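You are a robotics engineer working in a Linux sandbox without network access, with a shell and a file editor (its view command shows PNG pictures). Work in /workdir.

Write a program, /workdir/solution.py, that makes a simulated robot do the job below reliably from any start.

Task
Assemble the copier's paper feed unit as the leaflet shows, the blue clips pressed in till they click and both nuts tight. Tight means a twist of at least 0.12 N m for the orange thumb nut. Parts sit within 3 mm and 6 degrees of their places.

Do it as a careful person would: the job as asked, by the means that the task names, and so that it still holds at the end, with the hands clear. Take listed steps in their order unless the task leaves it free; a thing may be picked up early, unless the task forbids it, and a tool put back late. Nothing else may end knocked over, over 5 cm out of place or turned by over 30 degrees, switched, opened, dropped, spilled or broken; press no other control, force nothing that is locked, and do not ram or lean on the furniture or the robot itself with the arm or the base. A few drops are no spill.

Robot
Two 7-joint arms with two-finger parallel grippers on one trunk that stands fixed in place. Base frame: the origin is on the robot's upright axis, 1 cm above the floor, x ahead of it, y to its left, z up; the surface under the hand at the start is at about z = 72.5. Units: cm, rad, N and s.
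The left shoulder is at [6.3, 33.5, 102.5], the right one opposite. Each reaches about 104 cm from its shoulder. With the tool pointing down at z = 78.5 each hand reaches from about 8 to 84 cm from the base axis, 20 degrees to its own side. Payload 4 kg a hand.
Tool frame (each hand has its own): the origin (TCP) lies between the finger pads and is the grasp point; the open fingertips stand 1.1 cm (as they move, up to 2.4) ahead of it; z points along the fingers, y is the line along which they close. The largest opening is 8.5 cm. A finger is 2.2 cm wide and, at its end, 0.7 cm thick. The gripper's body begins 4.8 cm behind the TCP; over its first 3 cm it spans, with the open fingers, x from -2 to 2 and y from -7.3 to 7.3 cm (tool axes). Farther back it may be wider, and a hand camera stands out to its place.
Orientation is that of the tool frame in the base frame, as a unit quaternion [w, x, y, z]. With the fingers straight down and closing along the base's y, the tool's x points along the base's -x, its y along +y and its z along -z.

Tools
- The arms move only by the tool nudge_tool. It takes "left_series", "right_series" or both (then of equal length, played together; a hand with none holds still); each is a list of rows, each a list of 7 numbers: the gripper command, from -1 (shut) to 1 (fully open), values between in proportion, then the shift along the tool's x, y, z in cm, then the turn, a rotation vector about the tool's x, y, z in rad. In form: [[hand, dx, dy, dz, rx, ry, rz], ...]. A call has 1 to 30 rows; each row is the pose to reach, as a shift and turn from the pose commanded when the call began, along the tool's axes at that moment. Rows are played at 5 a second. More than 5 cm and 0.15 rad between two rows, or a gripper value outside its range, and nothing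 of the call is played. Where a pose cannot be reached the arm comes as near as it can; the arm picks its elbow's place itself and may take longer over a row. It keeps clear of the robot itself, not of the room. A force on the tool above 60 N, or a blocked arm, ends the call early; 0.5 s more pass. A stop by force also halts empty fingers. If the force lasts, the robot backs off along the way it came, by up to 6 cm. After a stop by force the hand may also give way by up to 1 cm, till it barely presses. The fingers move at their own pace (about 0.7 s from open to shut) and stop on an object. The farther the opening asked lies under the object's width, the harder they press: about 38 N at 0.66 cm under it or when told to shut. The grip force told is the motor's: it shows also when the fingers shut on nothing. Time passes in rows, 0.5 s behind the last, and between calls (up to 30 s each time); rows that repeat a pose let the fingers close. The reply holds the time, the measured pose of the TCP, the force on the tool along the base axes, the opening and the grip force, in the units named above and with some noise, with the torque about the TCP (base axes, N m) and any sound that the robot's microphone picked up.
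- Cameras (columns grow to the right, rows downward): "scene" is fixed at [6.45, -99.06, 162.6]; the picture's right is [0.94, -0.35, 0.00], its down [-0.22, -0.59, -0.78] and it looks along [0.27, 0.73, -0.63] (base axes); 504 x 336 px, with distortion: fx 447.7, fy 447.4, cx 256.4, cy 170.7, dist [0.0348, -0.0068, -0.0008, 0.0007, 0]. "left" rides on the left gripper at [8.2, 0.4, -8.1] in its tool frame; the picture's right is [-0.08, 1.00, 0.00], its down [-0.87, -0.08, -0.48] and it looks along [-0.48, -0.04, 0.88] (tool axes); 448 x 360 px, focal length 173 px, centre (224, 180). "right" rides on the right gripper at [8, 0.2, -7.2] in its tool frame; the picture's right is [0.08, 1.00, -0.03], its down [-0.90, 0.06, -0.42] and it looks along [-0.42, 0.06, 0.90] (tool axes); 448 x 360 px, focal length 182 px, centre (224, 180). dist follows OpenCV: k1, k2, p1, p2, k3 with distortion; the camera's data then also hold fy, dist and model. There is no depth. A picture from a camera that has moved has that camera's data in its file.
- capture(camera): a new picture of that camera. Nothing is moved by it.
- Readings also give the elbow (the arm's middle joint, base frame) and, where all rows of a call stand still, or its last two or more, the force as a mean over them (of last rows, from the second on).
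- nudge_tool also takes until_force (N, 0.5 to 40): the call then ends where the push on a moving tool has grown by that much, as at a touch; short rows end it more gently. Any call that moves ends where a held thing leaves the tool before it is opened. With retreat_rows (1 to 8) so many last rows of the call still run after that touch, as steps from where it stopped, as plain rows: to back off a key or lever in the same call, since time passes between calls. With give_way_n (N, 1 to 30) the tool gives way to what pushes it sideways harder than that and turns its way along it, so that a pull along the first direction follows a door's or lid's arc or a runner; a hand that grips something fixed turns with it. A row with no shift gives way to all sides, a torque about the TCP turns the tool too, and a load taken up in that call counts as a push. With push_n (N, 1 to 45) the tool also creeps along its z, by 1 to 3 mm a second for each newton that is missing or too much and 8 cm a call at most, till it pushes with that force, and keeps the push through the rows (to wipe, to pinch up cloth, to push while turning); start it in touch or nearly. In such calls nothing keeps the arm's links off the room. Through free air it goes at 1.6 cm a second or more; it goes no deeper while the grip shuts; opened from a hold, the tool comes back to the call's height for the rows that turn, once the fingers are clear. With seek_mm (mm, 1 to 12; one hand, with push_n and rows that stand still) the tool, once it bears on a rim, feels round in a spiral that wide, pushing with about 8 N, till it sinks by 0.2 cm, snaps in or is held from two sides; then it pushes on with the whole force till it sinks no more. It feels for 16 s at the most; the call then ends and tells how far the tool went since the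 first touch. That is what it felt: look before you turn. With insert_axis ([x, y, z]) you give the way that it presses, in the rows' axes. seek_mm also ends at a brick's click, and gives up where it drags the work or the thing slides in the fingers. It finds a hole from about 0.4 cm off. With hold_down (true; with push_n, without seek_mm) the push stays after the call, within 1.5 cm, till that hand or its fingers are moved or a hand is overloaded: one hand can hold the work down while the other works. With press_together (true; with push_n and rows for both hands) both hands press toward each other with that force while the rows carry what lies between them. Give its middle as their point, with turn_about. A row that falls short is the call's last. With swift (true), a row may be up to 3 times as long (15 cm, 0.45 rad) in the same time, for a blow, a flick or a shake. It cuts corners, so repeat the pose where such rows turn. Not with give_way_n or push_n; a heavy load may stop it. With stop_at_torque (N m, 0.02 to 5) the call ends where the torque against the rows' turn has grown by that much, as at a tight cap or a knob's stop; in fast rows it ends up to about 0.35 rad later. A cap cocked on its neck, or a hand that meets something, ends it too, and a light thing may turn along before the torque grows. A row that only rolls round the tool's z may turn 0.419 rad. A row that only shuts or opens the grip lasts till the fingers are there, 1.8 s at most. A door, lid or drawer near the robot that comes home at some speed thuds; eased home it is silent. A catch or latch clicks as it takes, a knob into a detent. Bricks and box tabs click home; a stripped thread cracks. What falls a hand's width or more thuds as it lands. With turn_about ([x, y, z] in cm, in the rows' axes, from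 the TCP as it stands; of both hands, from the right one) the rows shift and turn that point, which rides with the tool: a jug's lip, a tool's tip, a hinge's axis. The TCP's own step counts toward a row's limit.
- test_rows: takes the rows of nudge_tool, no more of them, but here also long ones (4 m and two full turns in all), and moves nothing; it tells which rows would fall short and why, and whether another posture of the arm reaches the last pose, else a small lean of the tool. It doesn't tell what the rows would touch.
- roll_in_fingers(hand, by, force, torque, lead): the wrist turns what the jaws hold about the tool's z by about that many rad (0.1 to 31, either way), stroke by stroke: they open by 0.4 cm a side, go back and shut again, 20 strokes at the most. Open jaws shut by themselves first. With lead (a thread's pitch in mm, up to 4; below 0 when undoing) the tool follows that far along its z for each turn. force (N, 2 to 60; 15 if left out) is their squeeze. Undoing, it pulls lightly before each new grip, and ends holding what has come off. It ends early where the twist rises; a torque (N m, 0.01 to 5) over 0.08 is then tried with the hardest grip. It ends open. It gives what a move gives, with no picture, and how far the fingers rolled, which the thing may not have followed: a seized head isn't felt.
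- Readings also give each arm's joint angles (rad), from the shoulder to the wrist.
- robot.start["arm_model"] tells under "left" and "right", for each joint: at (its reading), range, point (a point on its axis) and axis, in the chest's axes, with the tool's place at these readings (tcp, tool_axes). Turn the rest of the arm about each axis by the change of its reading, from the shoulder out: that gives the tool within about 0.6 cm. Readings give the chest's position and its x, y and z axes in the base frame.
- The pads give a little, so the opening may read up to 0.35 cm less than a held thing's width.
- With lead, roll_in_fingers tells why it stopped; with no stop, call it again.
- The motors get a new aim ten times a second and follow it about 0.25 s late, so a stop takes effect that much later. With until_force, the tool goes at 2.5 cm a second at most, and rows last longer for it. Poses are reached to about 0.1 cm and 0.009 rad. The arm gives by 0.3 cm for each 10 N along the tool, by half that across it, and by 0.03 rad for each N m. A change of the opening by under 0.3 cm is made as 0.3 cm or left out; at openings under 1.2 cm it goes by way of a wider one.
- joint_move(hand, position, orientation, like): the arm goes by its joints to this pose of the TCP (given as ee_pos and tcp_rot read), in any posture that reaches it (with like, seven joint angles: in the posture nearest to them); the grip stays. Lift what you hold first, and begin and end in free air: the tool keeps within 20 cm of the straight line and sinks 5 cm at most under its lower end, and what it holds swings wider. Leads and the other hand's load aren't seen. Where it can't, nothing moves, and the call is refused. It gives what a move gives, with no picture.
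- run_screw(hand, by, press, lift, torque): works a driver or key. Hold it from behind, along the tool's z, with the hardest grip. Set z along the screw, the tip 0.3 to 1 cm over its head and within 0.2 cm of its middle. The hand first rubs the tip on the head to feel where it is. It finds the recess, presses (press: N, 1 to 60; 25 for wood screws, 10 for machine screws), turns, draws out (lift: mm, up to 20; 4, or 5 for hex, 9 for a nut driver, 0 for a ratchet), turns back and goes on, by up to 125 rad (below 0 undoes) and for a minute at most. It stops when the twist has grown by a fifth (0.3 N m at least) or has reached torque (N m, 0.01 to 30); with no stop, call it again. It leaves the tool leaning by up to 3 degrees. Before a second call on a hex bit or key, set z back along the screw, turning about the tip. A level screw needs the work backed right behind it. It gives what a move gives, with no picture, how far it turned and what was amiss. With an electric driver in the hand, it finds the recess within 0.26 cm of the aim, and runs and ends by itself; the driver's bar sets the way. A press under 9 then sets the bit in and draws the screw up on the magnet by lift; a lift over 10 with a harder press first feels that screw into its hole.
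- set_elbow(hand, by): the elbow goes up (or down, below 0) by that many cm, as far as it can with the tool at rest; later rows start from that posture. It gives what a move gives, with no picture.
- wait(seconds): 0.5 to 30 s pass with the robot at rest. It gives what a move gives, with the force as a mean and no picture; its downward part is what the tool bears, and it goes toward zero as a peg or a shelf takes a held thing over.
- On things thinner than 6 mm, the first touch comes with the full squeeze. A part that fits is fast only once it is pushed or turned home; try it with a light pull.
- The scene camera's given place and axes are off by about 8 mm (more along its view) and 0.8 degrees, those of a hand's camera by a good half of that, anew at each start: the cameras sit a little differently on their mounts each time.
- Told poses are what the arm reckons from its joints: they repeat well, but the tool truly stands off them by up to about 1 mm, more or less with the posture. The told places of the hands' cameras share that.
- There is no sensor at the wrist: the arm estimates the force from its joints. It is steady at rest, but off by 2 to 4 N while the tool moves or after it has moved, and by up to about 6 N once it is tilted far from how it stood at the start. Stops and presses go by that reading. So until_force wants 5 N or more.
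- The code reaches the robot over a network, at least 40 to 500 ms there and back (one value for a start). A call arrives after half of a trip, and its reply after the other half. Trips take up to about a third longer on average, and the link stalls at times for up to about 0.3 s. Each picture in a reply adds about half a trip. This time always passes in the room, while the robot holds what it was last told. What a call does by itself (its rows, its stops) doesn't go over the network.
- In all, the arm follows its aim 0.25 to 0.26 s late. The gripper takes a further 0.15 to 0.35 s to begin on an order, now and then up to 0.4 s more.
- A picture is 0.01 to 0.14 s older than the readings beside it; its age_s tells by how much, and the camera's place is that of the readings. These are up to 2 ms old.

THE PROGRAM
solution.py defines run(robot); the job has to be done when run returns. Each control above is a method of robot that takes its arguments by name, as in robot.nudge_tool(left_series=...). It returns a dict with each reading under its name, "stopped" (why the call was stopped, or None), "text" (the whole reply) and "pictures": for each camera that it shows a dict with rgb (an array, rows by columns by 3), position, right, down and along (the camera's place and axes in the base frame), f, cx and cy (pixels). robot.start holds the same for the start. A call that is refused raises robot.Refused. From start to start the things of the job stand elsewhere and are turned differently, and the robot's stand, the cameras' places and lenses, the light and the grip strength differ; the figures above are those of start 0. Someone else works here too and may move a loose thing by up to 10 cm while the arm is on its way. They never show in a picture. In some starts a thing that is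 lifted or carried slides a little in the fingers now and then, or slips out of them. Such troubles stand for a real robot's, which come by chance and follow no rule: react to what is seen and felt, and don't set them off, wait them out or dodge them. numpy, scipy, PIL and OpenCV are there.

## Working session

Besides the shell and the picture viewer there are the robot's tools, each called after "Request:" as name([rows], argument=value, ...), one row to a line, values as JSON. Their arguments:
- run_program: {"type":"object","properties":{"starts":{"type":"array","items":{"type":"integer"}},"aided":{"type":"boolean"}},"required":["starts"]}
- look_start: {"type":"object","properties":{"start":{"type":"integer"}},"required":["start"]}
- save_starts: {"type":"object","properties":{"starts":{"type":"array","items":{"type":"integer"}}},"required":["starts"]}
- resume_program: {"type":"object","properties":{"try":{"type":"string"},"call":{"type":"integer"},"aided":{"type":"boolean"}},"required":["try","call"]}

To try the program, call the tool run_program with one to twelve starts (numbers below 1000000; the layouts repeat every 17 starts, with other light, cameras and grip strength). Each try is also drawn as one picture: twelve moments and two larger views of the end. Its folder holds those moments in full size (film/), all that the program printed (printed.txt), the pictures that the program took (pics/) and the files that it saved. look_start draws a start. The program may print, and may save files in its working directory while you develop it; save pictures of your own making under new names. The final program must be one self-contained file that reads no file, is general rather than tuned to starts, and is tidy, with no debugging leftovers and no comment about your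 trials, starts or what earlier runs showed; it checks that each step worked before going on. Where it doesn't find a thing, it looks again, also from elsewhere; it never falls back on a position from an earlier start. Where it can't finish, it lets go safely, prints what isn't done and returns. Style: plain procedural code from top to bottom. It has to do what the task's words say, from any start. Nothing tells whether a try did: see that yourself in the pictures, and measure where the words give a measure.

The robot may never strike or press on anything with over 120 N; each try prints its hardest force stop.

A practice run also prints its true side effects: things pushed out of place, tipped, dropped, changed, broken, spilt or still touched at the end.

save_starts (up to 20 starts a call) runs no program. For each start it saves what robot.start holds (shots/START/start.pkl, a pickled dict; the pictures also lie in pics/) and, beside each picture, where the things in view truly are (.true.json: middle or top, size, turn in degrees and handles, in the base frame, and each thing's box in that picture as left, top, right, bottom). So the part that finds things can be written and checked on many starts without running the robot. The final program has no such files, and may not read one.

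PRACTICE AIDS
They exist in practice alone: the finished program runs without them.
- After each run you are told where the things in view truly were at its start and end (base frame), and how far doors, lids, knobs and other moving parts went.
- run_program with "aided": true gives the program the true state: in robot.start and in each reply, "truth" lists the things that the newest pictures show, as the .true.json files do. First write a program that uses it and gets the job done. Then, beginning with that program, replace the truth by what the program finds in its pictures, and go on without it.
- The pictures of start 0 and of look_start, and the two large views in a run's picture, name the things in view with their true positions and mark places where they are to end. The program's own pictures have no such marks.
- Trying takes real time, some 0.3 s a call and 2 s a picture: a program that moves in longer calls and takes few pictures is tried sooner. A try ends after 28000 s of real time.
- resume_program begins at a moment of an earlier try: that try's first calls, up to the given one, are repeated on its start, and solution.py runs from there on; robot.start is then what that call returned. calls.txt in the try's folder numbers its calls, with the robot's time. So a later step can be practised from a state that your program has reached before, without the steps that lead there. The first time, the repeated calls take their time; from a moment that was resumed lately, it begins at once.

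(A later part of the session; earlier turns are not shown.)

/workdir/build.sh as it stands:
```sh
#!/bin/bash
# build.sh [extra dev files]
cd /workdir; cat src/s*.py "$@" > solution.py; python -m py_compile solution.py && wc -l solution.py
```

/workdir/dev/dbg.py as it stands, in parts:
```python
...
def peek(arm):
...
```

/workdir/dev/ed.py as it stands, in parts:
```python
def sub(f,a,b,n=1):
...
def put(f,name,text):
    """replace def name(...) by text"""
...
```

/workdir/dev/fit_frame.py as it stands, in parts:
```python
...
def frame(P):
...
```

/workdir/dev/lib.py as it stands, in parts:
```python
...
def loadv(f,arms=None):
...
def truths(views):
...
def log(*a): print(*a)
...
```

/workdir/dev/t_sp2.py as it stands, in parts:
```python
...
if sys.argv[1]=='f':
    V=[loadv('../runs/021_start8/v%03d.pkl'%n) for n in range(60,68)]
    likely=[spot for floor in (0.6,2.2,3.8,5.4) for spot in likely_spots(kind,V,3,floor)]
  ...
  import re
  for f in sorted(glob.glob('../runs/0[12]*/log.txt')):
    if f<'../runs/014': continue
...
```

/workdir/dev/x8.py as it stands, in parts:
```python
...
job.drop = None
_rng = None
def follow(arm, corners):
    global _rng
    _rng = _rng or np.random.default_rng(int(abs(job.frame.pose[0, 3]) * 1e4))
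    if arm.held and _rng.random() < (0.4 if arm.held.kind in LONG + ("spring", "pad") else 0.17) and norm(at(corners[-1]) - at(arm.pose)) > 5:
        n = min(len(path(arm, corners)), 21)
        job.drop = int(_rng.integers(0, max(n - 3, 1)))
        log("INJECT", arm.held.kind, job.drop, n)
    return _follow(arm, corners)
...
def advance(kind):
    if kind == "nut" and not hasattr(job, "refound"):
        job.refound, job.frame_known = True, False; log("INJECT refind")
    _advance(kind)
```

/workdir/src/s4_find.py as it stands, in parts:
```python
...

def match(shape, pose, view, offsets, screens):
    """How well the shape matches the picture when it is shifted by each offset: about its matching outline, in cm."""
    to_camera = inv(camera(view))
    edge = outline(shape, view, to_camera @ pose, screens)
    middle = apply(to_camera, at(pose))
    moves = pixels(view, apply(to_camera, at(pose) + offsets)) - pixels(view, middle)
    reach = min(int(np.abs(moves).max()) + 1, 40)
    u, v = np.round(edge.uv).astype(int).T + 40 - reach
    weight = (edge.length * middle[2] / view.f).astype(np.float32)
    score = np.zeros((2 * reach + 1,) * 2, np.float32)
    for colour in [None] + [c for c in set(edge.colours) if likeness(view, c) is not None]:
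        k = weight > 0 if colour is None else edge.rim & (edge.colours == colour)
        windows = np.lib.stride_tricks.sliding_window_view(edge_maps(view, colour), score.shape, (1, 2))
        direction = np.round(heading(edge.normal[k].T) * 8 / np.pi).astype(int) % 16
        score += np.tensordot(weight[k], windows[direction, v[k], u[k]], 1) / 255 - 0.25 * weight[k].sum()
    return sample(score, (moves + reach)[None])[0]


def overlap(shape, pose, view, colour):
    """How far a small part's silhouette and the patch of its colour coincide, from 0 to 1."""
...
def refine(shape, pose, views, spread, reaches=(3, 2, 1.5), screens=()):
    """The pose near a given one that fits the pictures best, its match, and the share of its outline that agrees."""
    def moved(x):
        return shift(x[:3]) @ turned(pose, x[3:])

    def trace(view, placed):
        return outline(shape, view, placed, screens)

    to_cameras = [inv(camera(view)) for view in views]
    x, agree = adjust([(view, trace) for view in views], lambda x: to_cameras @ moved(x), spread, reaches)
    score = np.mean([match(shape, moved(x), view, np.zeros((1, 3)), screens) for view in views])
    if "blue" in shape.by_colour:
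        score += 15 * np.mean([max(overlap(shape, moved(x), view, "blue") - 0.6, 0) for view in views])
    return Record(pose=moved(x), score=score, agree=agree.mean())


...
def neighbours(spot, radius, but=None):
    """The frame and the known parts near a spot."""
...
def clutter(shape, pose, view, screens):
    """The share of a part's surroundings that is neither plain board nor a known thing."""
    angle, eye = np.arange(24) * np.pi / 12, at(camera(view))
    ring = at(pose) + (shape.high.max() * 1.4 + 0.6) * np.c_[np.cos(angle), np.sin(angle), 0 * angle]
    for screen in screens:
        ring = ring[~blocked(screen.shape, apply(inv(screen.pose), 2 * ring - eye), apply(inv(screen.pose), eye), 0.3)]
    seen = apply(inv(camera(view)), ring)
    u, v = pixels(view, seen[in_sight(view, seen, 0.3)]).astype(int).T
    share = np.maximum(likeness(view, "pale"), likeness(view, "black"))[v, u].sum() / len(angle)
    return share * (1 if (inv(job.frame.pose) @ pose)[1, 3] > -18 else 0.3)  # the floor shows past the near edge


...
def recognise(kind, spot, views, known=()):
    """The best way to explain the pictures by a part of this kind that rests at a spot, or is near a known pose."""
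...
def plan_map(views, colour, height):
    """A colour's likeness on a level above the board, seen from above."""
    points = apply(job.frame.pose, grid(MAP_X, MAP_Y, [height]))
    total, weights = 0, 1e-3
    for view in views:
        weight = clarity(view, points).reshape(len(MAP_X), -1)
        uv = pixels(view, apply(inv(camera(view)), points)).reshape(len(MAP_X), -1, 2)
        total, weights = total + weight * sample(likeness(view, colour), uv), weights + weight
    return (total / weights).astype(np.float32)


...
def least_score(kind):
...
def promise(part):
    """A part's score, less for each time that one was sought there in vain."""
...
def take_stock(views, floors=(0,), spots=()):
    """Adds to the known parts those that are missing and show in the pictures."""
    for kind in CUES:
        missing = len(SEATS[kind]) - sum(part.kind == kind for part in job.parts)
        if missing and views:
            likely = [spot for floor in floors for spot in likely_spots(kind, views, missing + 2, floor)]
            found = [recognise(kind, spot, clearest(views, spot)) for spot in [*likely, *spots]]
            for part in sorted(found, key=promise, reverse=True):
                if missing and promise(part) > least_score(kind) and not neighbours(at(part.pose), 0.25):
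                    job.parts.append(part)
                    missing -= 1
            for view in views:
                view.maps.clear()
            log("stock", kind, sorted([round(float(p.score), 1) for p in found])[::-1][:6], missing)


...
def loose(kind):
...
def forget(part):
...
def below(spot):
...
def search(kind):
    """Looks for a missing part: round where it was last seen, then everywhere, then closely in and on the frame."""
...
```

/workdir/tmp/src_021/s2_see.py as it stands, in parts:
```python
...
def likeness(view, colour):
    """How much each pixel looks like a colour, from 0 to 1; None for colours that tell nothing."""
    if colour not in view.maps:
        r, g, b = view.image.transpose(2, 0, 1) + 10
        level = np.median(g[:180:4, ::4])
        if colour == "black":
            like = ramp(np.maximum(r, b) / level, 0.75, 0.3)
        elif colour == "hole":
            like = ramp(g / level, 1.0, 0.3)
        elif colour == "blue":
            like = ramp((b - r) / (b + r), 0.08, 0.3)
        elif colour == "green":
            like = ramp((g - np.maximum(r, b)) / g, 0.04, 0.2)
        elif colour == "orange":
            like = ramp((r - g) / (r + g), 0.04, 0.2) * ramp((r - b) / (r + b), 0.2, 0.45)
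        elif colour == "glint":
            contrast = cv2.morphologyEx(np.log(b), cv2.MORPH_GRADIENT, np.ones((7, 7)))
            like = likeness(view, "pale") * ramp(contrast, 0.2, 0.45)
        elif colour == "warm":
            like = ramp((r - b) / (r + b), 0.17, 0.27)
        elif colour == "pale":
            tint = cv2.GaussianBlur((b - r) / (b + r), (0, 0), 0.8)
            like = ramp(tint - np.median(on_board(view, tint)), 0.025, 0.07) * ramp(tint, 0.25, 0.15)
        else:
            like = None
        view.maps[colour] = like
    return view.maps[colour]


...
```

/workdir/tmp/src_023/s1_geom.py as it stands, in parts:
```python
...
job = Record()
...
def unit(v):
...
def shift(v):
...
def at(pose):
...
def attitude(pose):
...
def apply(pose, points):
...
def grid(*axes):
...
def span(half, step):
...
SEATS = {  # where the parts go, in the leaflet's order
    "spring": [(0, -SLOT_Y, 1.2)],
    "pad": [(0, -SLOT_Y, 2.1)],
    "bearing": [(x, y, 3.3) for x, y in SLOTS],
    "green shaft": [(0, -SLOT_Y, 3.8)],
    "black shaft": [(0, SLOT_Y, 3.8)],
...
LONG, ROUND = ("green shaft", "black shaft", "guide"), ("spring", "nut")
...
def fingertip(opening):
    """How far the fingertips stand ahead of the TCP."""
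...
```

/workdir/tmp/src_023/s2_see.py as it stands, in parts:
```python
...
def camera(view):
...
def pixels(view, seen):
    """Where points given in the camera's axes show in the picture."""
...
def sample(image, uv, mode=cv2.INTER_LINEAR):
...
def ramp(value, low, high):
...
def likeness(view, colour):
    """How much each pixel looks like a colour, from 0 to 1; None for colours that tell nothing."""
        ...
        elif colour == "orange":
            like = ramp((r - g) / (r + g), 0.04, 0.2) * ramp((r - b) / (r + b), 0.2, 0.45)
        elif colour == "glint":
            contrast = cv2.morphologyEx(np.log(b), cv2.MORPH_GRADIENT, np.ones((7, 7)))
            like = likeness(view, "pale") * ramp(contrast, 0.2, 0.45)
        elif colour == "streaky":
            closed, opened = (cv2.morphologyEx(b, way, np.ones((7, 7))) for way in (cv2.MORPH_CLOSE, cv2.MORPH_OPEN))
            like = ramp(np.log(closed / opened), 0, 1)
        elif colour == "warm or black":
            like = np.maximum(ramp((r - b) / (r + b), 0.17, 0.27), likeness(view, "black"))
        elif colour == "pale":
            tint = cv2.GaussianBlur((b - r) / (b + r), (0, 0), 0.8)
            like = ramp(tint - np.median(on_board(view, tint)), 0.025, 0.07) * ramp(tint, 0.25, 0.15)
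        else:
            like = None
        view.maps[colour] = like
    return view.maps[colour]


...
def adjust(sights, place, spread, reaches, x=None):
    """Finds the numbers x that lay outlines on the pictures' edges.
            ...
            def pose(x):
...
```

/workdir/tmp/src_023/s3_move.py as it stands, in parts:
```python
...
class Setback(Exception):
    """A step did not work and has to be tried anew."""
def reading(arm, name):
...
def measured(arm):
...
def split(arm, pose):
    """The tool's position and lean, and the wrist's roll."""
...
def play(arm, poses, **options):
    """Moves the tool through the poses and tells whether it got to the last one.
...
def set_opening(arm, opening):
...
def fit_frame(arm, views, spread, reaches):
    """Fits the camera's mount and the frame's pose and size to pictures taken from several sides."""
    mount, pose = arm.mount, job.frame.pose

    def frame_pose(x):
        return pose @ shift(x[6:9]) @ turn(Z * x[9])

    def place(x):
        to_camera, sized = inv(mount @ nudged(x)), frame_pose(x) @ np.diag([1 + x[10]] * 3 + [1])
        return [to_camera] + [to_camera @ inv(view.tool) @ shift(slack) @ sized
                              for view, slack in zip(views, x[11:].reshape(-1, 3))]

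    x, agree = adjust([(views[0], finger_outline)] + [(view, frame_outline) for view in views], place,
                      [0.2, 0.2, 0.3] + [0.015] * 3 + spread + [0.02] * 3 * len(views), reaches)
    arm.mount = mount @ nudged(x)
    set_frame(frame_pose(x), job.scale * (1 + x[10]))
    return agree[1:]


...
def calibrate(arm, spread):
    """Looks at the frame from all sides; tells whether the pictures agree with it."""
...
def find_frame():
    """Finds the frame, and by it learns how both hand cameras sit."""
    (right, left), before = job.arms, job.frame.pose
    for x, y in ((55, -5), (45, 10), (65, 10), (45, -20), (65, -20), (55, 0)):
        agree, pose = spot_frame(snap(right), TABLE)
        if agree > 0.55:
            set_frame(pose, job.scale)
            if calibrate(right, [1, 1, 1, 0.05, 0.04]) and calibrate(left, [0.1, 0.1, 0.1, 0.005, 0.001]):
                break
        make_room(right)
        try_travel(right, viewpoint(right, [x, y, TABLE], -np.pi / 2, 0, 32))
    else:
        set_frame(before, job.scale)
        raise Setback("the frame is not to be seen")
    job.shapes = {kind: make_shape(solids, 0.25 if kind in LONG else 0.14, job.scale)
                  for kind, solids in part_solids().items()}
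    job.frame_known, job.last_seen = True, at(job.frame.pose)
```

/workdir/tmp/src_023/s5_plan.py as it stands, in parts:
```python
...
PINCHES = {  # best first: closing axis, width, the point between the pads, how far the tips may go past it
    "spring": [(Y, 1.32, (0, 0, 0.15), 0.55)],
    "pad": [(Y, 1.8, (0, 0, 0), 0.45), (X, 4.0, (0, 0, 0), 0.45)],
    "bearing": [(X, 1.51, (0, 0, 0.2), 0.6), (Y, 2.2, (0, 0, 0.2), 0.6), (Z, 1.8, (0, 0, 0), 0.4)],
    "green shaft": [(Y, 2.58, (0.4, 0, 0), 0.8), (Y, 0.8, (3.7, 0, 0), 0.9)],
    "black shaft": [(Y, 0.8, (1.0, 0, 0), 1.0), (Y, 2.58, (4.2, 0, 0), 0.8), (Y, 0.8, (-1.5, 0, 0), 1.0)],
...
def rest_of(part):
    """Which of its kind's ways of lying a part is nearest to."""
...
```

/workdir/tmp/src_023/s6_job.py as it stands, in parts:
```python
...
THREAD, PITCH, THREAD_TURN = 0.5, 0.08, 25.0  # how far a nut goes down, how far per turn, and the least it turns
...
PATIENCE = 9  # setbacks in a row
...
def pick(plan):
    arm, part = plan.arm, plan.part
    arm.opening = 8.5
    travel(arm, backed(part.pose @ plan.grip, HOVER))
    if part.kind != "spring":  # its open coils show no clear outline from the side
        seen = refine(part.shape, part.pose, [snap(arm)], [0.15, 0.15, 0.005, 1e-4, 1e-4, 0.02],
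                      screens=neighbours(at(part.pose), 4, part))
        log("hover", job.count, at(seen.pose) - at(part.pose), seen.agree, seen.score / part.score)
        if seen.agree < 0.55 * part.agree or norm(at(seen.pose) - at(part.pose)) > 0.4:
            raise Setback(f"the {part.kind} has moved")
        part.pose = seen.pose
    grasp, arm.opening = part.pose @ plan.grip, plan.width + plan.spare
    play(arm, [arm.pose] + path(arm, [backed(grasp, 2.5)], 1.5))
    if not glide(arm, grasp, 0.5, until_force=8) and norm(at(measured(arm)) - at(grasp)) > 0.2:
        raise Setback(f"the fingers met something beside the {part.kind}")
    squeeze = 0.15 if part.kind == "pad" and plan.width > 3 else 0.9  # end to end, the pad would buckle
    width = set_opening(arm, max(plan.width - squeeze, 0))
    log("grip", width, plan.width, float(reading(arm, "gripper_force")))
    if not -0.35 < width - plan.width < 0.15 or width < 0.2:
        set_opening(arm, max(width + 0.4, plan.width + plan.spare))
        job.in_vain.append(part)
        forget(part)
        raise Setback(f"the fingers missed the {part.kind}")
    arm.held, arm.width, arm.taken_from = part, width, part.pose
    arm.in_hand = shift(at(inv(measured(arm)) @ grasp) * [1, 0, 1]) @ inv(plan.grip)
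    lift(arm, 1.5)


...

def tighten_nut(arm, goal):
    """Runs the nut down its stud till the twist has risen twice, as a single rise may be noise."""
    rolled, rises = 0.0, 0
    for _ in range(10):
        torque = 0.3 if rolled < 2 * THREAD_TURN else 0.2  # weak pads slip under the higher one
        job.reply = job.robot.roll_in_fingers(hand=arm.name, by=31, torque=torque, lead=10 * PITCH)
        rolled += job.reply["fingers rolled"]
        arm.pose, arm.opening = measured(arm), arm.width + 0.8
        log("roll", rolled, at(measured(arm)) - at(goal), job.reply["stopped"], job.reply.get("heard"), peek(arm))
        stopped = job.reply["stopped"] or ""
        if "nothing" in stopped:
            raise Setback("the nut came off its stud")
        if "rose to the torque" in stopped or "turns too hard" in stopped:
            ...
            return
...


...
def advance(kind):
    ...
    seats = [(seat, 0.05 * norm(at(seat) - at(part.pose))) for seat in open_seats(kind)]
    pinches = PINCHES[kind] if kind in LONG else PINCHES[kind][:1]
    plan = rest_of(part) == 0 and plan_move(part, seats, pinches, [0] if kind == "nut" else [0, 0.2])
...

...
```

```bash
cd /workdir/dev && python t_rec.py spring 23_11:$(grep -m2 -o "inspect spring [0-9]*" ../runs/023_start11/log.txt | cut -d' ' -f3 | paste -sd,) 21_13:$(grep -m1 -o "inspect spring [0-9]*" ../runs/021_start13/log.txt | cut -d' ' -f3)
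```

```text
23_11:37,43 37 before 0 1.6 now 1 -3.1 0.28 [39.571  3.478 73.822] ([37.6, 12.8, 74.4], -158.0, 0)
23_11:37,43 43 before 1 1.3 now 1 -1.8 0.23 [27.778 41.754 75.925] ([37.6, 12.8, 74.4], -158.0, 0)
21_13:30 30 before 0 2.4 now 0 1.3 0.51 [60.196  6.194 74.966] ([60.3, 6.2, 75.2], -45.0, 0)
```

View /workdir/tmp/a.png

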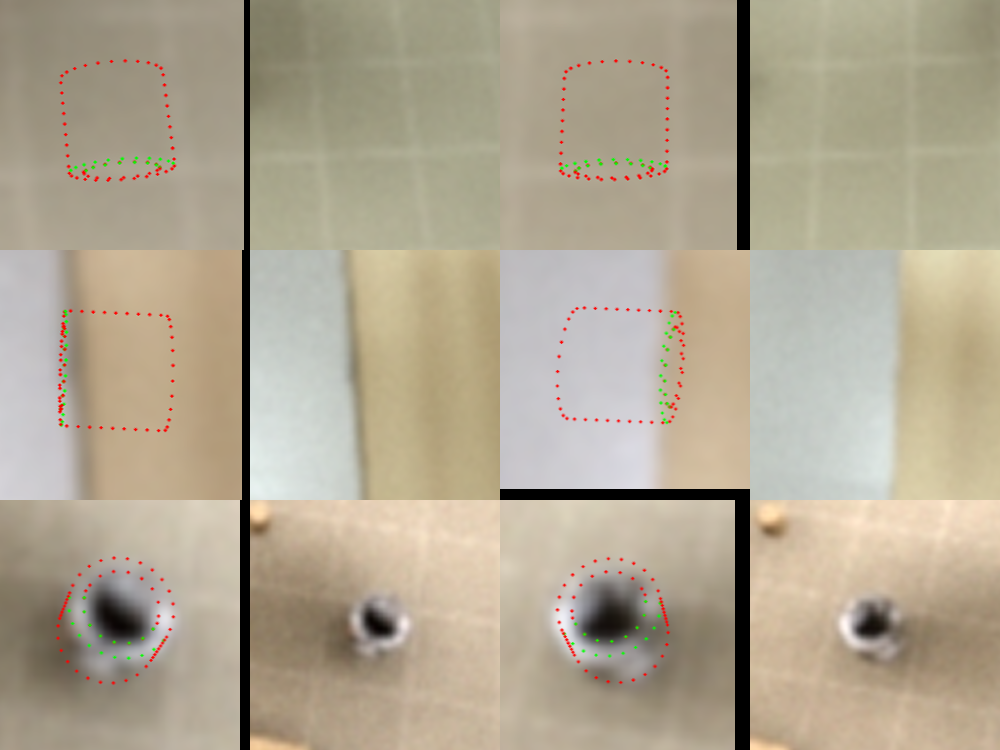

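```bash
cd /workdir/runs && awk '$1>=1620 && $1<=1870' 023_start11/log.txt | grep -v -E "stock [bcgps]|==| frame " | cut -c1-140; echo; awk '$1>=165' 023_start8/log.txt | grep -v -E "stock [bcgpn]|==| frame |SETB" | cut -c1-140|head -9; echo;  awk '$1>=180' 023_start13/log.txt | grep -E "inspect|plan|grip|INJ" | cut -c1-100
```

```text
1620 c904 grip 1.89 1.9 68.6
1622 c905 INJECT nut 4 8
1627 c906 SETBACK the nut slipped
1648 c921 stock nut [1.3, 0.0, -1.7] 0
1659 c928 inspect nut 240 ([-1.06, -8.42, 0.95], 1, 90, 0.8, 0.78, 'T[0.0, -0.0, -0.1] t90')
1659 c928 SETBACK the nut is not where it was
1673 c941 stock nut [0.4, -0.5, -0.7] 1
1734 c997 stock nut [1.0, -0.2, -0.4] 1
1768 c1023 stock nut [0.8, -0.0, -0.0, -0.6, -0.7, -1.6] 1
1768 c1023 SETBACK no nut is to be seen
1833 c1079 stock nut [1.1, -0.3, -0.4] 1
1865 c1105 stock nut [0.3, 0.3, 0.0, -1.7, -2.0, -2.2] 1
1865 c1105 SETBACK no nut is to be seen

167 c142 grip 1.16 1.26 61.1
168 c143 INJECT spring 15 21
185 c158 stock spring [1.8, -0.8, -3.2] 1
230 c214 stock spring [-1.1, -3.2, -3.3] 1
284 c240 stock spring [3.2, 2.8, 1.5, 1.2, 1.1, 1.1] 0
300 c246 inspect spring 75 ([-0.06, -3.59, 1.12], 0, 0, 3.5, 0.72, 'T[-0.0, -0.1, 0.1] t180')
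313 c253 inspect spring 77 ([-0.09, -3.57, 1.16], 0, 0, 3.5, 0.77, 'T[-0.0, -0.1, 0.1] t180')
326 c260 inspect spring 79 ([-0.13, -3.86, 0.75], 1, 90, 2.8, 0.58, 'T[0.2, -0.1, 0.5] t180')
331 c267 inspect spring 81 ([-0.06, -3.6, 1.13], 0, 0, 2.7, 0.66, 'T[-0.0, -0.1, 0.1] t180')

181 c124 grip 1.68 1.66 73.4
183 c125 INJECT pad 0 4
205 c146 inspect pad 42 ([3.34, -6.83, 0.42], 0, 0, 7.4, 0.68, 'T[-0.0, 0.1, -0.1] t180')
205 c147 plan move pad right 3.69 [0.3   0.    2.101] [ 0.     0.    -0.    -0.654] [54.326 -9.792 7
214 c152 grip 3.63 3.69 6.3
216 c153 INJECT pad 0 4
229 c165 inspect pad 46 ([9.32, -11.55, -0.14], 2, 180, -2.8, 0.31, 'T[5.3, 5.5, 0.4] t180')
244 c184 inspect pad 52 ([3.38, -6.86, 0.48], 0, 0, 7.8, 0.63, 'T[-0.1, 0.1, -0.2] t180')
244 c185 plan move pad right 3.69 [ 0.3   -0.     2.101] [ 0.     0.    -0.    -0.638] [54.326 -9.79
253 c190 grip 3.7 3.69 3.6
254 c191 INJECT pad 0 4
268 c203 inspect pad 56 ([9.3, -11.61, -0.38], 2, 176, -2.6, 0.3, 'T[5.5, 5.4, 0.7] t180')
283 c222 inspect pad 62 ([3.59, -5.58, 0.35], 1, 57, 7.1, 0.42, 'T[-1.1, 0.5, -0.1] t180')
290 c229 inspect pad 64 ([3.18, -5.6, 0.25], 1, 57, 7.5, 0.5, 'T[-1.2, 0.0, 0.0] t180')
297 c236 inspect pad 66 ([3.35, -5.7, -0.05], 1, 57, 7.1, 0.45, 'T[-1.0, 0.2, 0.3] t180')
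302 c243 inspect pad 68 ([3.26, -6.75, 0.42], 0, 0, 7.5, 0.6, 'T[-0.0, -0.0, -0.1] t180')
302 c244 plan move pad right 3.69 [ 0.3   -0.     2.101] [ 0.     0.    -0.    -0.646] [54.326 -9.79
311 c249 grip 3.7 3.69 9.4
312 c250 INJECT pad 0 4
326 c262 inspect pad 72 ([9.36, -11.62, -0.45], 2, 180, -2.7, 0.31, 'T[5.4, 5.5, 0.7] t180')
343 c281 inspect pad 78 ([3.33, -6.82, 0.43], 0, 0, 7.2, 0.64, 'T[-0.0, 0.1, -0.1] t180')
343 c282 plan move pad right 3.69 [ 0.3   -0.     2.101] [ 0.    0.   -0.   -0.64] [54.326 -9.792 76
353 c287 grip 3.63 3.69 7.6
354 c288 INJECT pad 0 4
368 c300 inspect pad 82 ([9.36, -11.53, -0.06], 2, 179, -2.8, 0.3, 'T[4.3, 4.6, 0.4] t180')
382 c319 inspect pad 88 ([4.23, -7.75, 0.49], 0, 11, 7.5, 0.69, 'T[-0.0, -0.1, -0.2] t180')
382 c320 plan move pad right 3.69 [0.    0.    2.409] [-0.159 -0.113  0.    -0.662] [54.11  -9.494 7
390 c325 grip 3.53 3.69 0.1
404 c338 inspect pad 92 ([9.31, -11.6, -0.28], 2, 178, -3.0, 0.31, 'T[4.4, 4.6, 0.6] t180')
419 c357 inspect pad 98 ([4.34, -7.74, 0.48], 0, 0, 7.4, 0.65, 'T[-0.0, 0.1, -0.2] t180')
419 c358 plan move pad right 3.69 [ 0.    -0.     2.101] [ 0.     0.    -0.    -0.611] [54.626 -9.79
428 c363 grip 3.63 3.69 7.4
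441 c376 inspect pad 102 ([10.01, -11.94, 0.5], 0, 0, 7.9, 0.6, 'T[-0.1, 0.1, -0.2] t180')
441 c377 plan fit right [ 0.    -0.     2.029] [ 0.     0.    -0.     1.121] [ 0.    -0.     0.     
451 c382 grip 1.68 1.66 86.5
453 c383 INJECT pad 2 7
477 c404 inspect pad 109 ([3.37, -8.97, 0.86], 0, 29, 10.1, 0.57, 'T[0.0, 0.0, -0.1] t142')
477 c405 plan move pad right 3.69 [-0.     0.     2.339] [ 0.004  0.251 -0.    -0.588] [54.128 -9.50
486 c410 grip 3.46 3.69 10.8
488 c411 INJECT pad 1 7
502 c424 inspect pad 113 ([9.3, -11.62, -0.34], 2, 177, -2.9, 0.3, 'T[2.9, 3.9, 1.1] t137')
```

```bash
cd /workdir/dev && python t_rec.py pad 23_13:42,62,102
```

```text
23_13:42,62,102 42 before 0 6.9 now 0 7.4 0.68 [60.515 -3.759 75.021] ([60.5, -3.7, 74.9], -99.0, 180)
23_13:42,62,102 62 before 1 6.2 now 1 7.1 0.42 [61.73  -4.15  74.956] ([60.6, -3.7, 74.9], -98.0, 180)
23_13:42,62,102 102 before 0 7.4 now 0 7.9 0.60 [54.685 -9.809 75.104] ([54.6, -9.7, 74.9], -90.0, 180)
```

View /workdir/tmp/a.png

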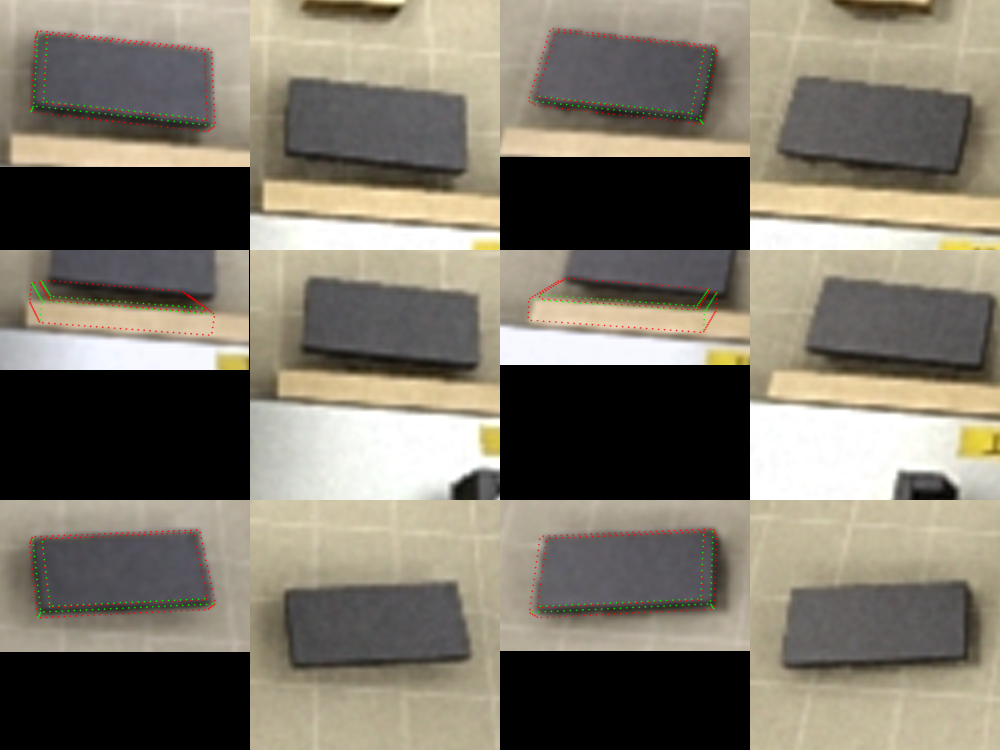

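```bash
cd /workdir/dev && cat > e_.py <<'EOF'
from ed import *
sub('s2','''        elif colour == "warm or black":
            like = np.maximum(ramp((r - b) / (r + b), 0.17, 0.27), likeness(view, "black"))
''','''        elif colour == "warm":
            like = ramp((r - b) / (r + b), 0.17, 0.27)
        elif " or " in colour:
            like = np.maximum(*(likeness(view, name) for name in colour.split(" or ")))
''')
sub('s4','''def match(shape''','''def face_match(pose, view, offsets):
    """How well the face that the pad turns to the camera has its colour."""
    facing = unit(at(camera(view)) - at(pose)) @ pose[:3, 2]
    points = apply(pose, grid(span(1.4, 0.7), span(0.5, 0.5), [0.28 * np.sign(facing)])) + offsets[:, None]
    like = likeness(view, "warm" if facing > 0 else "pale or black")
    return 7 * abs(facing) * (sample(like, pixels(view, apply(inv(camera(view)), points))).mean(1) - 0.5)


def match(shape''')
sub('s4','''    return sample(score, (moves + reach)[None])[0]
''','''    score = sample(score, (moves + reach)[None])[0]
    return score + face_match(pose, view, offsets) if "cork" in shape.by_colour else score
''')
sub('s4','''    share = np.maximum(likeness(view, "pale"), likeness(view, "black"))[v, u].sum() / len(angle)''','''    share = likeness(view, "pale or black")[v, u].sum() / len(angle)''')
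sub('s4','''    if "blue" in shape.by_colour:
        score += 15 * np.mean([max(overlap(shape, moved(x), view, "blue") - 0.6, 0) for view in views])
''','''    for colour in {"blue", "orange"} & set(shape.by_colour):
        score += 15 * np.mean([max(overlap(shape, moved(x), view, colour) - 0.6, 0) for view in views])
''')
sub('s4','total, weights = 0, 1e-3','total, weights = 0, 0.03')
sub('s4','''                if missing and promise(part) > least_score(kind) and not neighbours(at(part.pose), 0.25):
''','''                core = at(part.pose) + 0.6 * Z * (kind in ROUND)  # a peg or a stud may stand in these
                if missing and promise(part) > least_score(kind) and not neighbours(core, 0.25):
''')
sub('s5','"spring": [(Y, 1.32, (0, 0, 0.15), 0.55)],','"spring": [(Y, 1.32, (0, 0, 0.15), 0.55), (Y, 1.32, (0, 0, 0.4), 0.3)],')
sub('s6','''    pinches = PINCHES[kind] if kind in LONG else PINCHES[kind][:1]''','''    pinches = PINCHES[kind] if kind in LONG + ROUND else PINCHES[kind][:1]''')
EOF
python e_.py; cat > t_all.py <<'EOF'
from lib import *
import re
kind=sys.argv[1]; out=[]
for f in sorted(glob.glob('../runs/0[12]*/log.txt')):
    if f<'../runs/'+(sys.argv[2] if len(sys.argv)>2 else '014'): continue
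    for l in open(f):
        m=re.search(r' inspect %s (\d+) \((\[.*?\]), .*T(\[.*\]) t(\d+)'%kind,l)
        if m:
            V=[loadv(f[:-7]+'v%03d.pkl'%(int(m[1])-k)) for k in (1,0)]
            p=min(loose(kind),key=lambda p:norm(apply(inv(job.frame.pose),at(p.pose))-eval(m[2]))); forget(p)
            r=recognise(kind,below(at(p.pose)),V,[p.pose]); mid=apply(r.pose,(r.shape.low+r.shape.high)/2)
            t=min([t for k,t in truths(V).items() if k[0]==kind],key=lambda t:norm(t['centre']-mid)); e=norm(t['centre']-mid); tilt=np.degrees(np.arccos(r.pose[2,2]))
            out.append((e>1.5,float(r.score),f[9:-8].replace('start','')+':'+m[1],e,tilt,t['tilt'],rest_of(r)))
out.sort()
print(kind,'true',' '.join('%.1f/%d'%(o[1],o[-1]) for o in out if not o[0])[:260],'mean err %.3f'%np.mean([o[3] for o in out if not o[0]]))
print('  false',' '.join('%.1f'%o[1] for o in out if o[0]))
print('  off',' '.join('%s e%.1f %d/%d'%o[2:6] for o in out if not o[0] and (o[3]>.25 or abs(o[4]-o[5])>12)))
EOF
python t_all.py pad & python t_all.py nut; wait
```

```text
nut true 2.1/0 2.4/0 2.5/0 3.0/0 3.1/0 3.1/0 3.6/0 3.8/0 4.2/0 4.3/0 4.4/0 4.4/0 4.4/0 4.6/0 4.8/0 4.9/0 4.9/0 5.1/0 5.2/1 5.3/0 5.3/0 5.3/0 5.4/0 5.4/0 5.4/1 5.4/0 5.5/0 5.5/0 5.5/0 5.5/0 5.5/0 5.6/1 5.7/0 5.7/0 5.8/0 5.9/0 6.0/0 6.0/0 6.0/0 6.1/1 6.3/0 6.4/0 6.5/1 6. mean err 0.106
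  false -0.5 -0.3 -0.2 0.3 0.6 1.0 1.1
  off 23_5:209 e0.3 0/0
pad true 5.8/2 6.0/2 6.3/2 6.3/2 6.5/2 6.5/2 6.6/2 6.7/2 6.8/2 8.0/2 8.8/2 9.1/0 9.5/0 10.1/0 10.2/0 10.5/0 10.6/0 10.9/0 10.9/0 11.1/0 11.1/0 11.4/0 12.3/0 12.5/0 12.6/0 12.6/0 12.7/0 12.7/0 12.8/0 12.9/0 13.0/0 13.1/0 13.2/0 13.3/0 13.6/0 13.6/0 13.6/0 13.6/0 13.7/0  mean err 0.121
  false -4.0 -4.0 -3.9 -3.7 -3.7 -3.6 3.7
  off 23_13:102 e0.1 167/180 23_13:109 e0.2 157/142 21_7:117 e0.1 24/39 14_5:42 e0.3 0/0 17_12:42 e0.3 0/0
```

```bash
cd /workdir/dev && cat > e_.py <<'EOF'
from ed import *
put('s6','tighten_nut','''
def tighten_nut(arm, goal, seat):
    """Runs the nut down its stud till the twist has risen twice, as a single rise may be noise."""
    lowest = np.r_[at(goal)[:2], seat[2, 3] + fingertip(arm.width) - 0.2 * job.scale]
    rolled, rises, misses = 0.0, 0, 0
    for _ in range(10):
        torque = 0.3 if rolled < 2 * THREAD_TURN else 0.2  # weak pads slip under the higher one
        job.reply = job.robot.roll_in_fingers(hand=arm.name, by=31, torque=torque, lead=10 * PITCH)
        rolled += job.reply["fingers rolled"]
        arm.pose, stopped = measured(arm), job.reply["stopped"] or ""
        log("roll", rolled, at(measured(arm)) - lowest, lowest[2] - goal[2, 3], job.reply["stopped"], job.reply.get("heard"), peek(arm))
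        if "rose to the torque" in stopped or "turns too hard" in stopped:
            rises += 1 if rolled > THREAD_TURN else 0.5
        if rises >= 2:
            return
        misses += "nothing" in stopped
        if misses > 1:
            raise Setback("the nut came off its stud")
        set_opening(arm, arm.width + 0.8)
        play(arm, [shift(lowest + Z * max(THREAD - rolled * PITCH / (2 * np.pi), 0.1)) @ attitude(arm.pose)])
    job.setbacks = PATIENCE
    raise Setback("the nut did not come tight")
''')
sub('s6','tighten_nut(arm, goal)\n    let_go','tighten_nut(arm, goal, plan.target)\n    let_go')
sub('s6','''    if not -0.35 < width - plan.width < 0.15 or width < 0.2:''','''    if not -0.35 < width - plan.width < 0.15 or width < 0.2 or reading(arm, "gripper_force") < 1:''')
sub('s3','''    x, agree = adjust([(views[0], finger_outline)] + [(view, frame_outline) for view in views], place,
                      [0.2, 0.2, 0.3] + [0.015] * 3 + spread + [0.02] * 3 * len(views), reaches)
''','''    x, agree = adjust([(views[0], finger_outline)] + [(view, frame_outline) for view in views], place,
                      spread + [0.02] * 3 * len(views), reaches)
''')
sub('s3','''    """Finds the frame, and by it learns how both hand cameras sit."""
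    (right, left), before = job.arms, job.frame.pose
''','''    """Finds the frame. As long as it is bare, it also shows its size and how both hand cameras sit."""
    (right, left), before = job.arms, job.frame.pose
    mount, anywhere = [0.2, 0.2, 0.3] + [0.015] * 3, [1, 1, 1, 0.05]
    if job.parts:
        looks = [(right, [1e-4] * 6 + anywhere + [1e-4])]
    else:
        looks = [(right, mount + anywhere + [0.04]), (left, mount + [0.1, 0.1, 0.1, 0.005, 0.001])]
''')
sub('s3','''            if calibrate(right, [1, 1, 1, 0.05, 0.04]) and calibrate(left, [0.1, 0.1, 0.1, 0.005, 0.001]):''','''            if all(calibrate(arm, spread) for arm, spread in looks):''')
EOF
python e_.py; cd ../runs; cat 017*/log.txt 018*/log.txt 023*/log.txt | grep -B3 -E " roll 1[0-9]\." | grep " rim " | awk '{printf "%s ",$4}'; echo; cat 017*/moves.txt | grep -A1 "roll_" | grep -v "^--" | head -4 | cut -c1-150
```

```text
0.14 -0.13 0.06 -0.02 0.13 0.01 0.21 0.06 -0.06 0.05 -0.01 0.03 -0.05 0.06 0.04 0.12 -0.02 0.13 0.06 0.18 0.15 0.04 
613 886.1 r roll_ 0 {'hand': 'right', 'by': 31, 'torque': 0.3, 'lead': 0.8} [6.69 0.09 8.95] F [2.8, -1.0, -1.7] w 2.93 0.1 q [0.7, 0.9, 0.6, 1.2, -0.
615 887.5 r nudge 1  [6.69 0.09 8.95] F [2.7, -1.0, -1.7] w 2.64 0.0 q [0.7, 0.9, 0.6, 1.2, -0.6, 1.2, -2.8] E 127 
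616 959.1 r roll_ 0 {'hand': 'right', 'by': 31, 'torque': 0.3, 'lead': 0.8} [6.72 0.05 8.81] F [1.3, -0.2, -1.7] w 2.87 0.0 q [0.8, 0.9, 0.6, 1.2, -0.
618 960.0 r nudge 1  [6.72 0.05 8.81] F [1.4, -0.2, -1.6] w 2.87 0.2 q [0.8, 0.9, 0.6, 1.2, -0.6, 1.2, -2.8] E 127 
```

```bash
cd /workdir && python - <<'EOF'
s=open('dev/x8.py').read()
s=s.replace('''_rng.random() < (0.4 if arm.held.kind in LONG + ("spring", "pad") else 0.17) and''','''_dropped.count(arm.held.kind) < (1 + (len(SEATS[arm.held.kind]) > 2)) and _rng.random() < (0.5 if arm.held.kind in LONG + ("spring", "pad") else 0.25) and''')
s=s.replace('''        log("INJECT", arm.held.kind''','''        _dropped.append(arm.held.kind); log("INJECT", arm.held.kind''').replace('_rng = None\n','_rng = None; _dropped = []\n',1)
s=s.replace('if kind == "nut" and not','if kind == ["guide", "clip", "", "", "black shaft", ""][int(abs(job.frame.pose[0, 3]) * 1e3) % 6] and not')
open('dev/x8.py','w').write(s)
EOF
./build.sh dev/dbg.py dev/x8.py
```

```text
1720 solution.py
```

Request:
run_program(starts=[102,104,105,108,111,114], aided=true)

```text
start 102: the program ran to its end; ended at 1650 s after 856 calls; force stops 0; side effects: none; picture: runs/024_start102/film.png
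truly, at the start (base frame, cm): pad spring middle [42.1, 3.9, 73.7], turned 156.0 degrees; cork separation pad middle [41.3, -5.4, 74.2], turned -84.0 degrees; white bearing middle [34.9, -2.3, 74.0], turned 171.0 degrees; white bearing middle [46.3, 20.3, 74.0], turned -160.0 degrees; white bearing middle [37.6, -9.5, 74.0], turned -149.0 degrees; white bearing middle [38.2, -32.0, 74.0], turned -6.0 degrees; green pick roller shaft middle [57.8, 26.0, 75.8], turned -84.0 degrees; black transport roller shaft middle [63.5, -25.7, 75.8], turned -84.0 degrees; paper guide middle [51.1, 25.0, 74.6], turned -91.0 degrees; blue bearing clip middle [32.9, 12.5, 73.8], turned 41.0 degrees; blue bearing clip middle [33.2, 28.7, 73.8], turned -97.0 degrees; blue bearing clip middle [38.3, 4.0, 73.8], turned 144.0 degrees; blue bearing clip middle [42.2, -34.9, 73.8], turned -105.0 degrees; orange thumb nut middle [58.5, 5.8, 73.8], turned 35.0 degrees; orange thumb nut middle [40.0, -20.9, 73.8], turned -166.0 degrees; feed unit frame middle [51.5, -0.4, 76.4], turned -84.0 degrees
truly, at the end (base frame, cm): cork separation pad middle [49.3, -0.8, 75.1], turned -84.0 degrees; white bearing middle [48.3, 8.4, 76.3], turned 96.0 degrees; white bearing middle [54.9, -9.4, 76.3], turned -84.0 degrees; white bearing middle [50.3, -9.9, 76.3], turned -84.0 degrees; green pick roller shaft middle [49.4, -1.2, 76.8], turned -84.0 degrees; black transport roller shaft middle [53.9, -0.7, 76.8], turned -84.0 degrees; paper guide middle [51.7, -0.6, 78.9], turned -84.0 degrees; blue bearing clip middle [54.9, -9.5, 78.2], turned 96.0 degrees; blue bearing clip middle [52.9, 8.8, 78.2], turned 96.0 degrees; blue bearing clip middle [50.3, -10.0, 78.2], turned 96.0 degrees; blue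 bearing clip middle [48.3, 8.3, 78.2], turned -84.0 degrees; orange thumb nut middle [50.9, 6.0, 79.5], turned -92.0 degrees; orange thumb nut middle [52.3, -7.1, 79.5], turned 63.0 degrees
The feed unit is assembled.

start 104: the program ran to its end; ended at 2031 s after 970 calls; force stops 0; side effects: none; picture: runs/024_start104/film.png
truly, at the start (base frame, cm): pad spring middle [39.8, -10.5, 74.3], turned 87.0 degrees; cork separation pad middle [39.2, -4.2, 74.8], turned -90.0 degrees; white bearing middle [62.8, 8.3, 74.6], turned -97.0 degrees; white bearing middle [30.9, 13.5, 74.4], turned 46.0 degrees; white bearing middle [35.6, -29.5, 74.6], turned -58.0 degrees; white bearing middle [40.2, -17.6, 74.6], turned -128.0 degrees; green pick roller shaft middle [59.1, 25.9, 76.5], turned 90.0 degrees; black transport roller shaft middle [59.6, -27.0, 76.5], turned -90.0 degrees; paper guide middle [51.1, 26.2, 75.2], turned 109.0 degrees; blue bearing clip middle [45.6, 15.9, 74.4], turned -143.0 degrees; blue bearing clip middle [36.3, 26.1, 74.4], turned -43.0 degrees; blue bearing clip middle [31.7, 10.7, 74.4], turned 79.0 degrees; blue bearing clip middle [32.0, -11.9, 74.4], turned -99.0 degrees; orange thumb nut middle [33.6, -14.8, 74.5], turned 77.0 degrees; orange thumb nut middle [52.0, -22.3, 74.5], turned -70.0 degrees; feed unit frame middle [50.0, -0.2, 77.1], turned -90.0 degrees
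truly, at the end (base frame, cm): cork separation pad middle [47.7, -0.3, 75.8], turned -89.0 degrees; white bearing middle [47.5, 9.1, 77.0], turned -89.0 degrees; white bearing middle [52.2, 9.2, 77.0], turned 91.0 degrees; white bearing middle [47.8, -9.7, 77.0], turned -89.0 degrees; green pick roller shaft middle [47.7, -0.8, 77.5], turned -89.0 degrees; black transport roller shaft middle [52.4, -0.6, 77.5], turned -89.0 degrees; paper guide middle [50.1, -0.2, 79.7], turned 91.0 degrees; blue bearing clip middle [52.6, -9.5, 78.9], turned 91.0 degrees; blue bearing clip middle [47.8, -9.6, 78.9], turned 91.0 degrees; blue bearing clip middle [47.5, 9.1, 78.9], turned 91.0 degrees; blue bearing clip middle [52.3, 9.2, 78.9], turned -89.0 degrees; orange thumb nut middle [49.9, 6.5, 80.2], turned 71.0 degrees; orange thumb nut middle [50.1, -6.9, 80.2], turned -70.0 degrees
The feed unit is assembled.

start 105: the program ran to its end; ended at 1792 s after 1063 calls; force stops 0; side effects: none; picture: runs/024_start105/film.png
truly, at the start (base frame, cm): pad spring middle [49.1, -12.6, 75.4], turned 28.0 degrees; cork separation pad middle [48.9, -6.8, 75.8], turned -92.0 degrees; white bearing middle [41.0, 22.2, 75.1], turned 0.0 degrees; white bearing middle [45.4, 26.1, 75.7], turned -43.0 degrees; white bearing middle [61.6, -39.3, 75.7], turned 108.0 degrees; white bearing middle [72.8, -15.9, 75.6], turned 39.0 degrees; green pick roller shaft middle [69.7, 22.2, 77.5], turned -92.0 degrees; black transport roller shaft middle [68.1, -30.0, 77.5], turned -92.0 degrees; paper guide middle [62.4, 20.6, 76.2], turned -92.0 degrees; blue bearing clip middle [42.0, -16.3, 75.4], turned -94.0 degrees; blue bearing clip middle [47.3, 11.1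, 75.4], turned -66.0 degrees; blue bearing clip middle [45.1, -0.9, 75.4], turned -127.0 degrees; blue bearing clip middle [39.7, -25.6, 74.9], turned -179.0 degrees; orange thumb nut middle [72.3, -5.0, 75.5], turned -132.0 degrees; orange thumb nut middle [51.6, -26.0, 75.5], turned -49.0 degrees; feed unit frame middle [59.7, -3.2, 78.0], turned -92.0 degrees
truly, at the end (base frame, cm): cork separation pad middle [57.4, -3.1, 76.8], turned -91.0 degrees; white bearing middle [62.3, 6.1, 78.0], turned 89.0 degrees; white bearing middle [57.6, 6.2, 78.0], turned -91.0 degrees; white bearing middle [61.8, -12.4, 78.0], turned 88.0 degrees; green pick roller shaft middle [57.4, -3.5, 78.5], turned -91.0 degrees; black transport roller shaft middle [62.0, -3.6, 78.5], turned -92.0 degrees; paper guide middle [59.8, -3.2, 80.6], turned -91.0 degrees; blue bearing clip middle [57.2, -12.3, 79.9], turned 89.0 degrees; blue bearing clip middle [62.3, 6.1, 79.9], turned -91.0 degrees; blue bearing clip middle [61.9, -12.5, 79.9], turned 89.0 degrees; blue bearing clip middle [57.6, 6.2, 79.9], turned 89.0 degrees; orange thumb nut middle [59.9, 3.5, 81.2], turned -105.0 degrees; orange thumb nut middle [59.6, -9.8, 81.2], turned -52.0 degrees
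The feed unit is assembled.

start 108: the program ran to its end; ended at 1694 s after 1004 calls; force stops 0; side effects: none; picture: runs/024_start108/film.png
truly, at the start (base frame, cm): pad spring middle [43.9, -6.6, 75.1], turned 97.0 degrees; cork separation pad middle [44.5, -15.1, 75.6], turned -96.0 degrees; white bearing middle [35.5, -10.7, 74.8], turned 73.0 degrees; white bearing middle [76.1, 13.6, 74.8], turned 169.0 degrees; white bearing middle [37.0, -34.0, 75.4], turned -94.0 degrees; white bearing middle [43.4, -25.6, 75.4], turned 69.0 degrees; green pick roller shaft middle [68.0, 12.6, 77.3], turned 84.0 degrees; black transport roller shaft middle [62.2, -40.3, 77.3], turned -96.0 degrees; paper guide middle [60.7, 10.1, 76.0], turned 99.0 degrees; blue bearing clip middle [68.6, -4.5, 75.2], turned 96.0 degrees; blue bearing clip middle [72.4, 4.6, 75.2], turned -169.0 degrees; blue bearing clip middle [68.6, -17.8, 75.2], turned 128.0 degrees; blue bearing clip middle [41.4, -12.8, 75.2], turned 21.0 degrees; orange thumb nut middle [37.7, -29.3, 75.2], turned 37.0 degrees; orange thumb nut middle [67.1, -23.5, 75.2], turned -159.0 degrees; feed unit frame middle [55.8, -12.4, 77.8], turned -96.0 degrees
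truly, at the end (base frame, cm): green pick roller shaft middle [53.5, -12.5, 78.3], turned -96.0 degrees; black transport roller shaft middle [58.2, -12.9, 78.3], turned -96.0 degrees; blue bearing clip middle [57.2, -21.9, 79.7], turned -96.0 degrees; blue bearing clip middle [52.5, -21.4, 79.7], turned -96.0 degrees; orange thumb nut middle [56.6, -5.5, 81.0], turned 36.0 degrees
The feed unit is assembled.

start 111: the program ran to its end; ended at 1279 s after 772 calls; force stops 0; side effects: none; picture: runs/024_start111/film.png
truly, at the start (base frame, cm): pad spring middle [34.1, 6.8, 73.7], turned -101.0 degrees; cork separation pad middle [34.6, -7.9, 74.1], turned -93.0 degrees; white bearing middle [28.8, -1.5, 74.0], turned -157.0 degrees; white bearing middle [32.0, 12.4, 74.0], turned 129.0 degrees; white bearing middle [44.0, -42.0, 74.0], turned -35.0 degrees; white bearing middle [58.0, -12.0, 74.0], turned 169.0 degrees; green pick roller shaft middle [55.4, 19.2, 75.7], turned 87.0 degrees; black transport roller shaft middle [52.4, -30.7, 75.7], turned -93.0 degrees; paper guide middle [48.2, 18.8, 74.5], turned 98.0 degrees; blue bearing clip middle [30.8, -16.9, 73.8], turned -176.0 degrees; blue bearing clip middle [30.6, 20.8, 73.8], turned 65.0 degrees; blue bearing clip middle [28.7, 2.7, 73.8], turned -119.0 degrees; blue bearing clip middle [26.3, -14.7, 73.3], turned 171.0 degrees; orange thumb nut middle [56.6, -0.1, 73.8], turned -8.0 degrees; orange thumb nut middle [46.4, -21.4, 73.8], turned -14.0 degrees; feed unit frame middle [45.1, -4.8, 76.2], turned -93.0 degrees
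truly, at the end (base frame, cm): cork separation pad middle [43.0, -4.6, 75.1], turned -93.0 degrees; white bearing middle [43.5, 4.1, 76.2], turned 86.0 degrees; white bearing middle [47.9, 3.9, 76.2], turned -93.0 degrees; green pick roller shaft middle [42.9, -5.1, 76.7], turned -94.0 degrees; black transport roller shaft middle [47.4, -5.3, 76.7], turned -94.0 degrees; paper guide middle [48.1, 18.8, 74.5], turned 98.0 degrees; blue bearing clip middle [60.3, -17.0, 73.2], turned 149.0 degrees; blue bearing clip middle [47.9, 3.9, 78.0], turned 87.0 degrees; blue bearing clip middle [43.4, 4.2, 78.0], turned 87.0 degrees; blue bearing clip middle [42.4, -13.5, 78.0], turned -93.0 degrees; orange thumb nut middle [56.6, -0.1, 73.8], turned -8.0 degrees; orange thumb nut middle [46.4, -21.4, 73.8], turned -14.0 degrees
Not fitted: 1 x clip, 1 x guide, 2 x nut (no hand can take the clip).

start 114: the program ran to its end; ended at 1021 s after 707 calls; force stops 0; side effects: none; picture: runs/024_start114/film.png
truly, at the start (base frame, cm): pad spring middle [42.0, -0.9, 74.8], turned 180.0 degrees; cork separation pad middle [43.2, -4.9, 75.2], turned -93.0 degrees; white bearing middle [38.0, 12.8, 75.1], turned 171.0 degrees; white bearing middle [44.0, 12.2, 75.1], turned 172.0 degrees; white bearing middle [35.7, -31.1, 75.1], turned -15.0 degrees; white bearing middle [63.9, -4.1, 75.1], turned 105.0 degrees; green pick roller shaft middle [64.1, 23.4, 76.9], turned -93.0 degrees; black transport roller shaft middle [61.8, -28.2, 76.9], turned -93.0 degrees; paper guide middle [56.9, 21.9, 75.6], turned -93.0 degrees; blue bearing clip middle [40.0, 16.7, 74.9], turned -7.0 degrees; blue bearing clip middle [42.0, 26.4, 74.9], turned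 -172.0 degrees; blue bearing clip middle [34.3, -14.7, 74.3], turned -2.0 degrees; blue bearing clip middle [38.2, -20.8, 74.9], turned 127.0 degrees; orange thumb nut middle [39.7, -12.4, 74.9], turned -141.0 degrees; orange thumb nut middle [66.3, -9.1, 74.9], turned 155.0 degrees; feed unit frame middle [53.9, -1.6, 77.4], turned -93.0 degrees
truly, at the end (base frame, cm): pad spring middle [51.6, -1.5, 75.3], turned -114.0 degrees; cork separation pad middle [46.4, -3.3, 74.5], turned -95.0 degrees; white bearing middle [38.0, 12.8, 75.1], turned 171.0 degrees; white bearing middle [44.0, 12.2, 75.1], turned 172.0 degrees; white bearing middle [35.7, -31.1, 75.1], turned -15.0 degrees; white bearing middle [63.9, -4.1, 75.1], turned 105.0 degrees; green pick roller shaft middle [64.1, 23.4, 76.9], turned -93.0 degrees; black transport roller shaft middle [61.8, -28.2, 76.9], turned -93.0 degrees; paper guide middle [56.9, 21.9, 75.6], turned -93.0 degrees; blue bearing clip middle [40.0, 16.7, 74.9], turned -7.0 degrees; blue bearing clip middle [42.0, 26.4, 74.9], turned -172.0 degrees; blue bearing clip middle [34.3, -14.7, 74.3], turned -2.0 degrees; blue bearing clip middle [38.2, -20.8, 74.9], turned 127.0 degrees; orange thumb nut middle [39.7, -12.4, 74.9], turned -141.0 degrees; orange thumb nut middle [66.3, -9.1, 74.9], turned 155.0 degrees
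Not fitted: 1 x pad, 4 x bearing, 1 x green shaft, 1 x black shaft, 4 x clip, 1 x guide, 2 x nut (no hand can take the pad).
```

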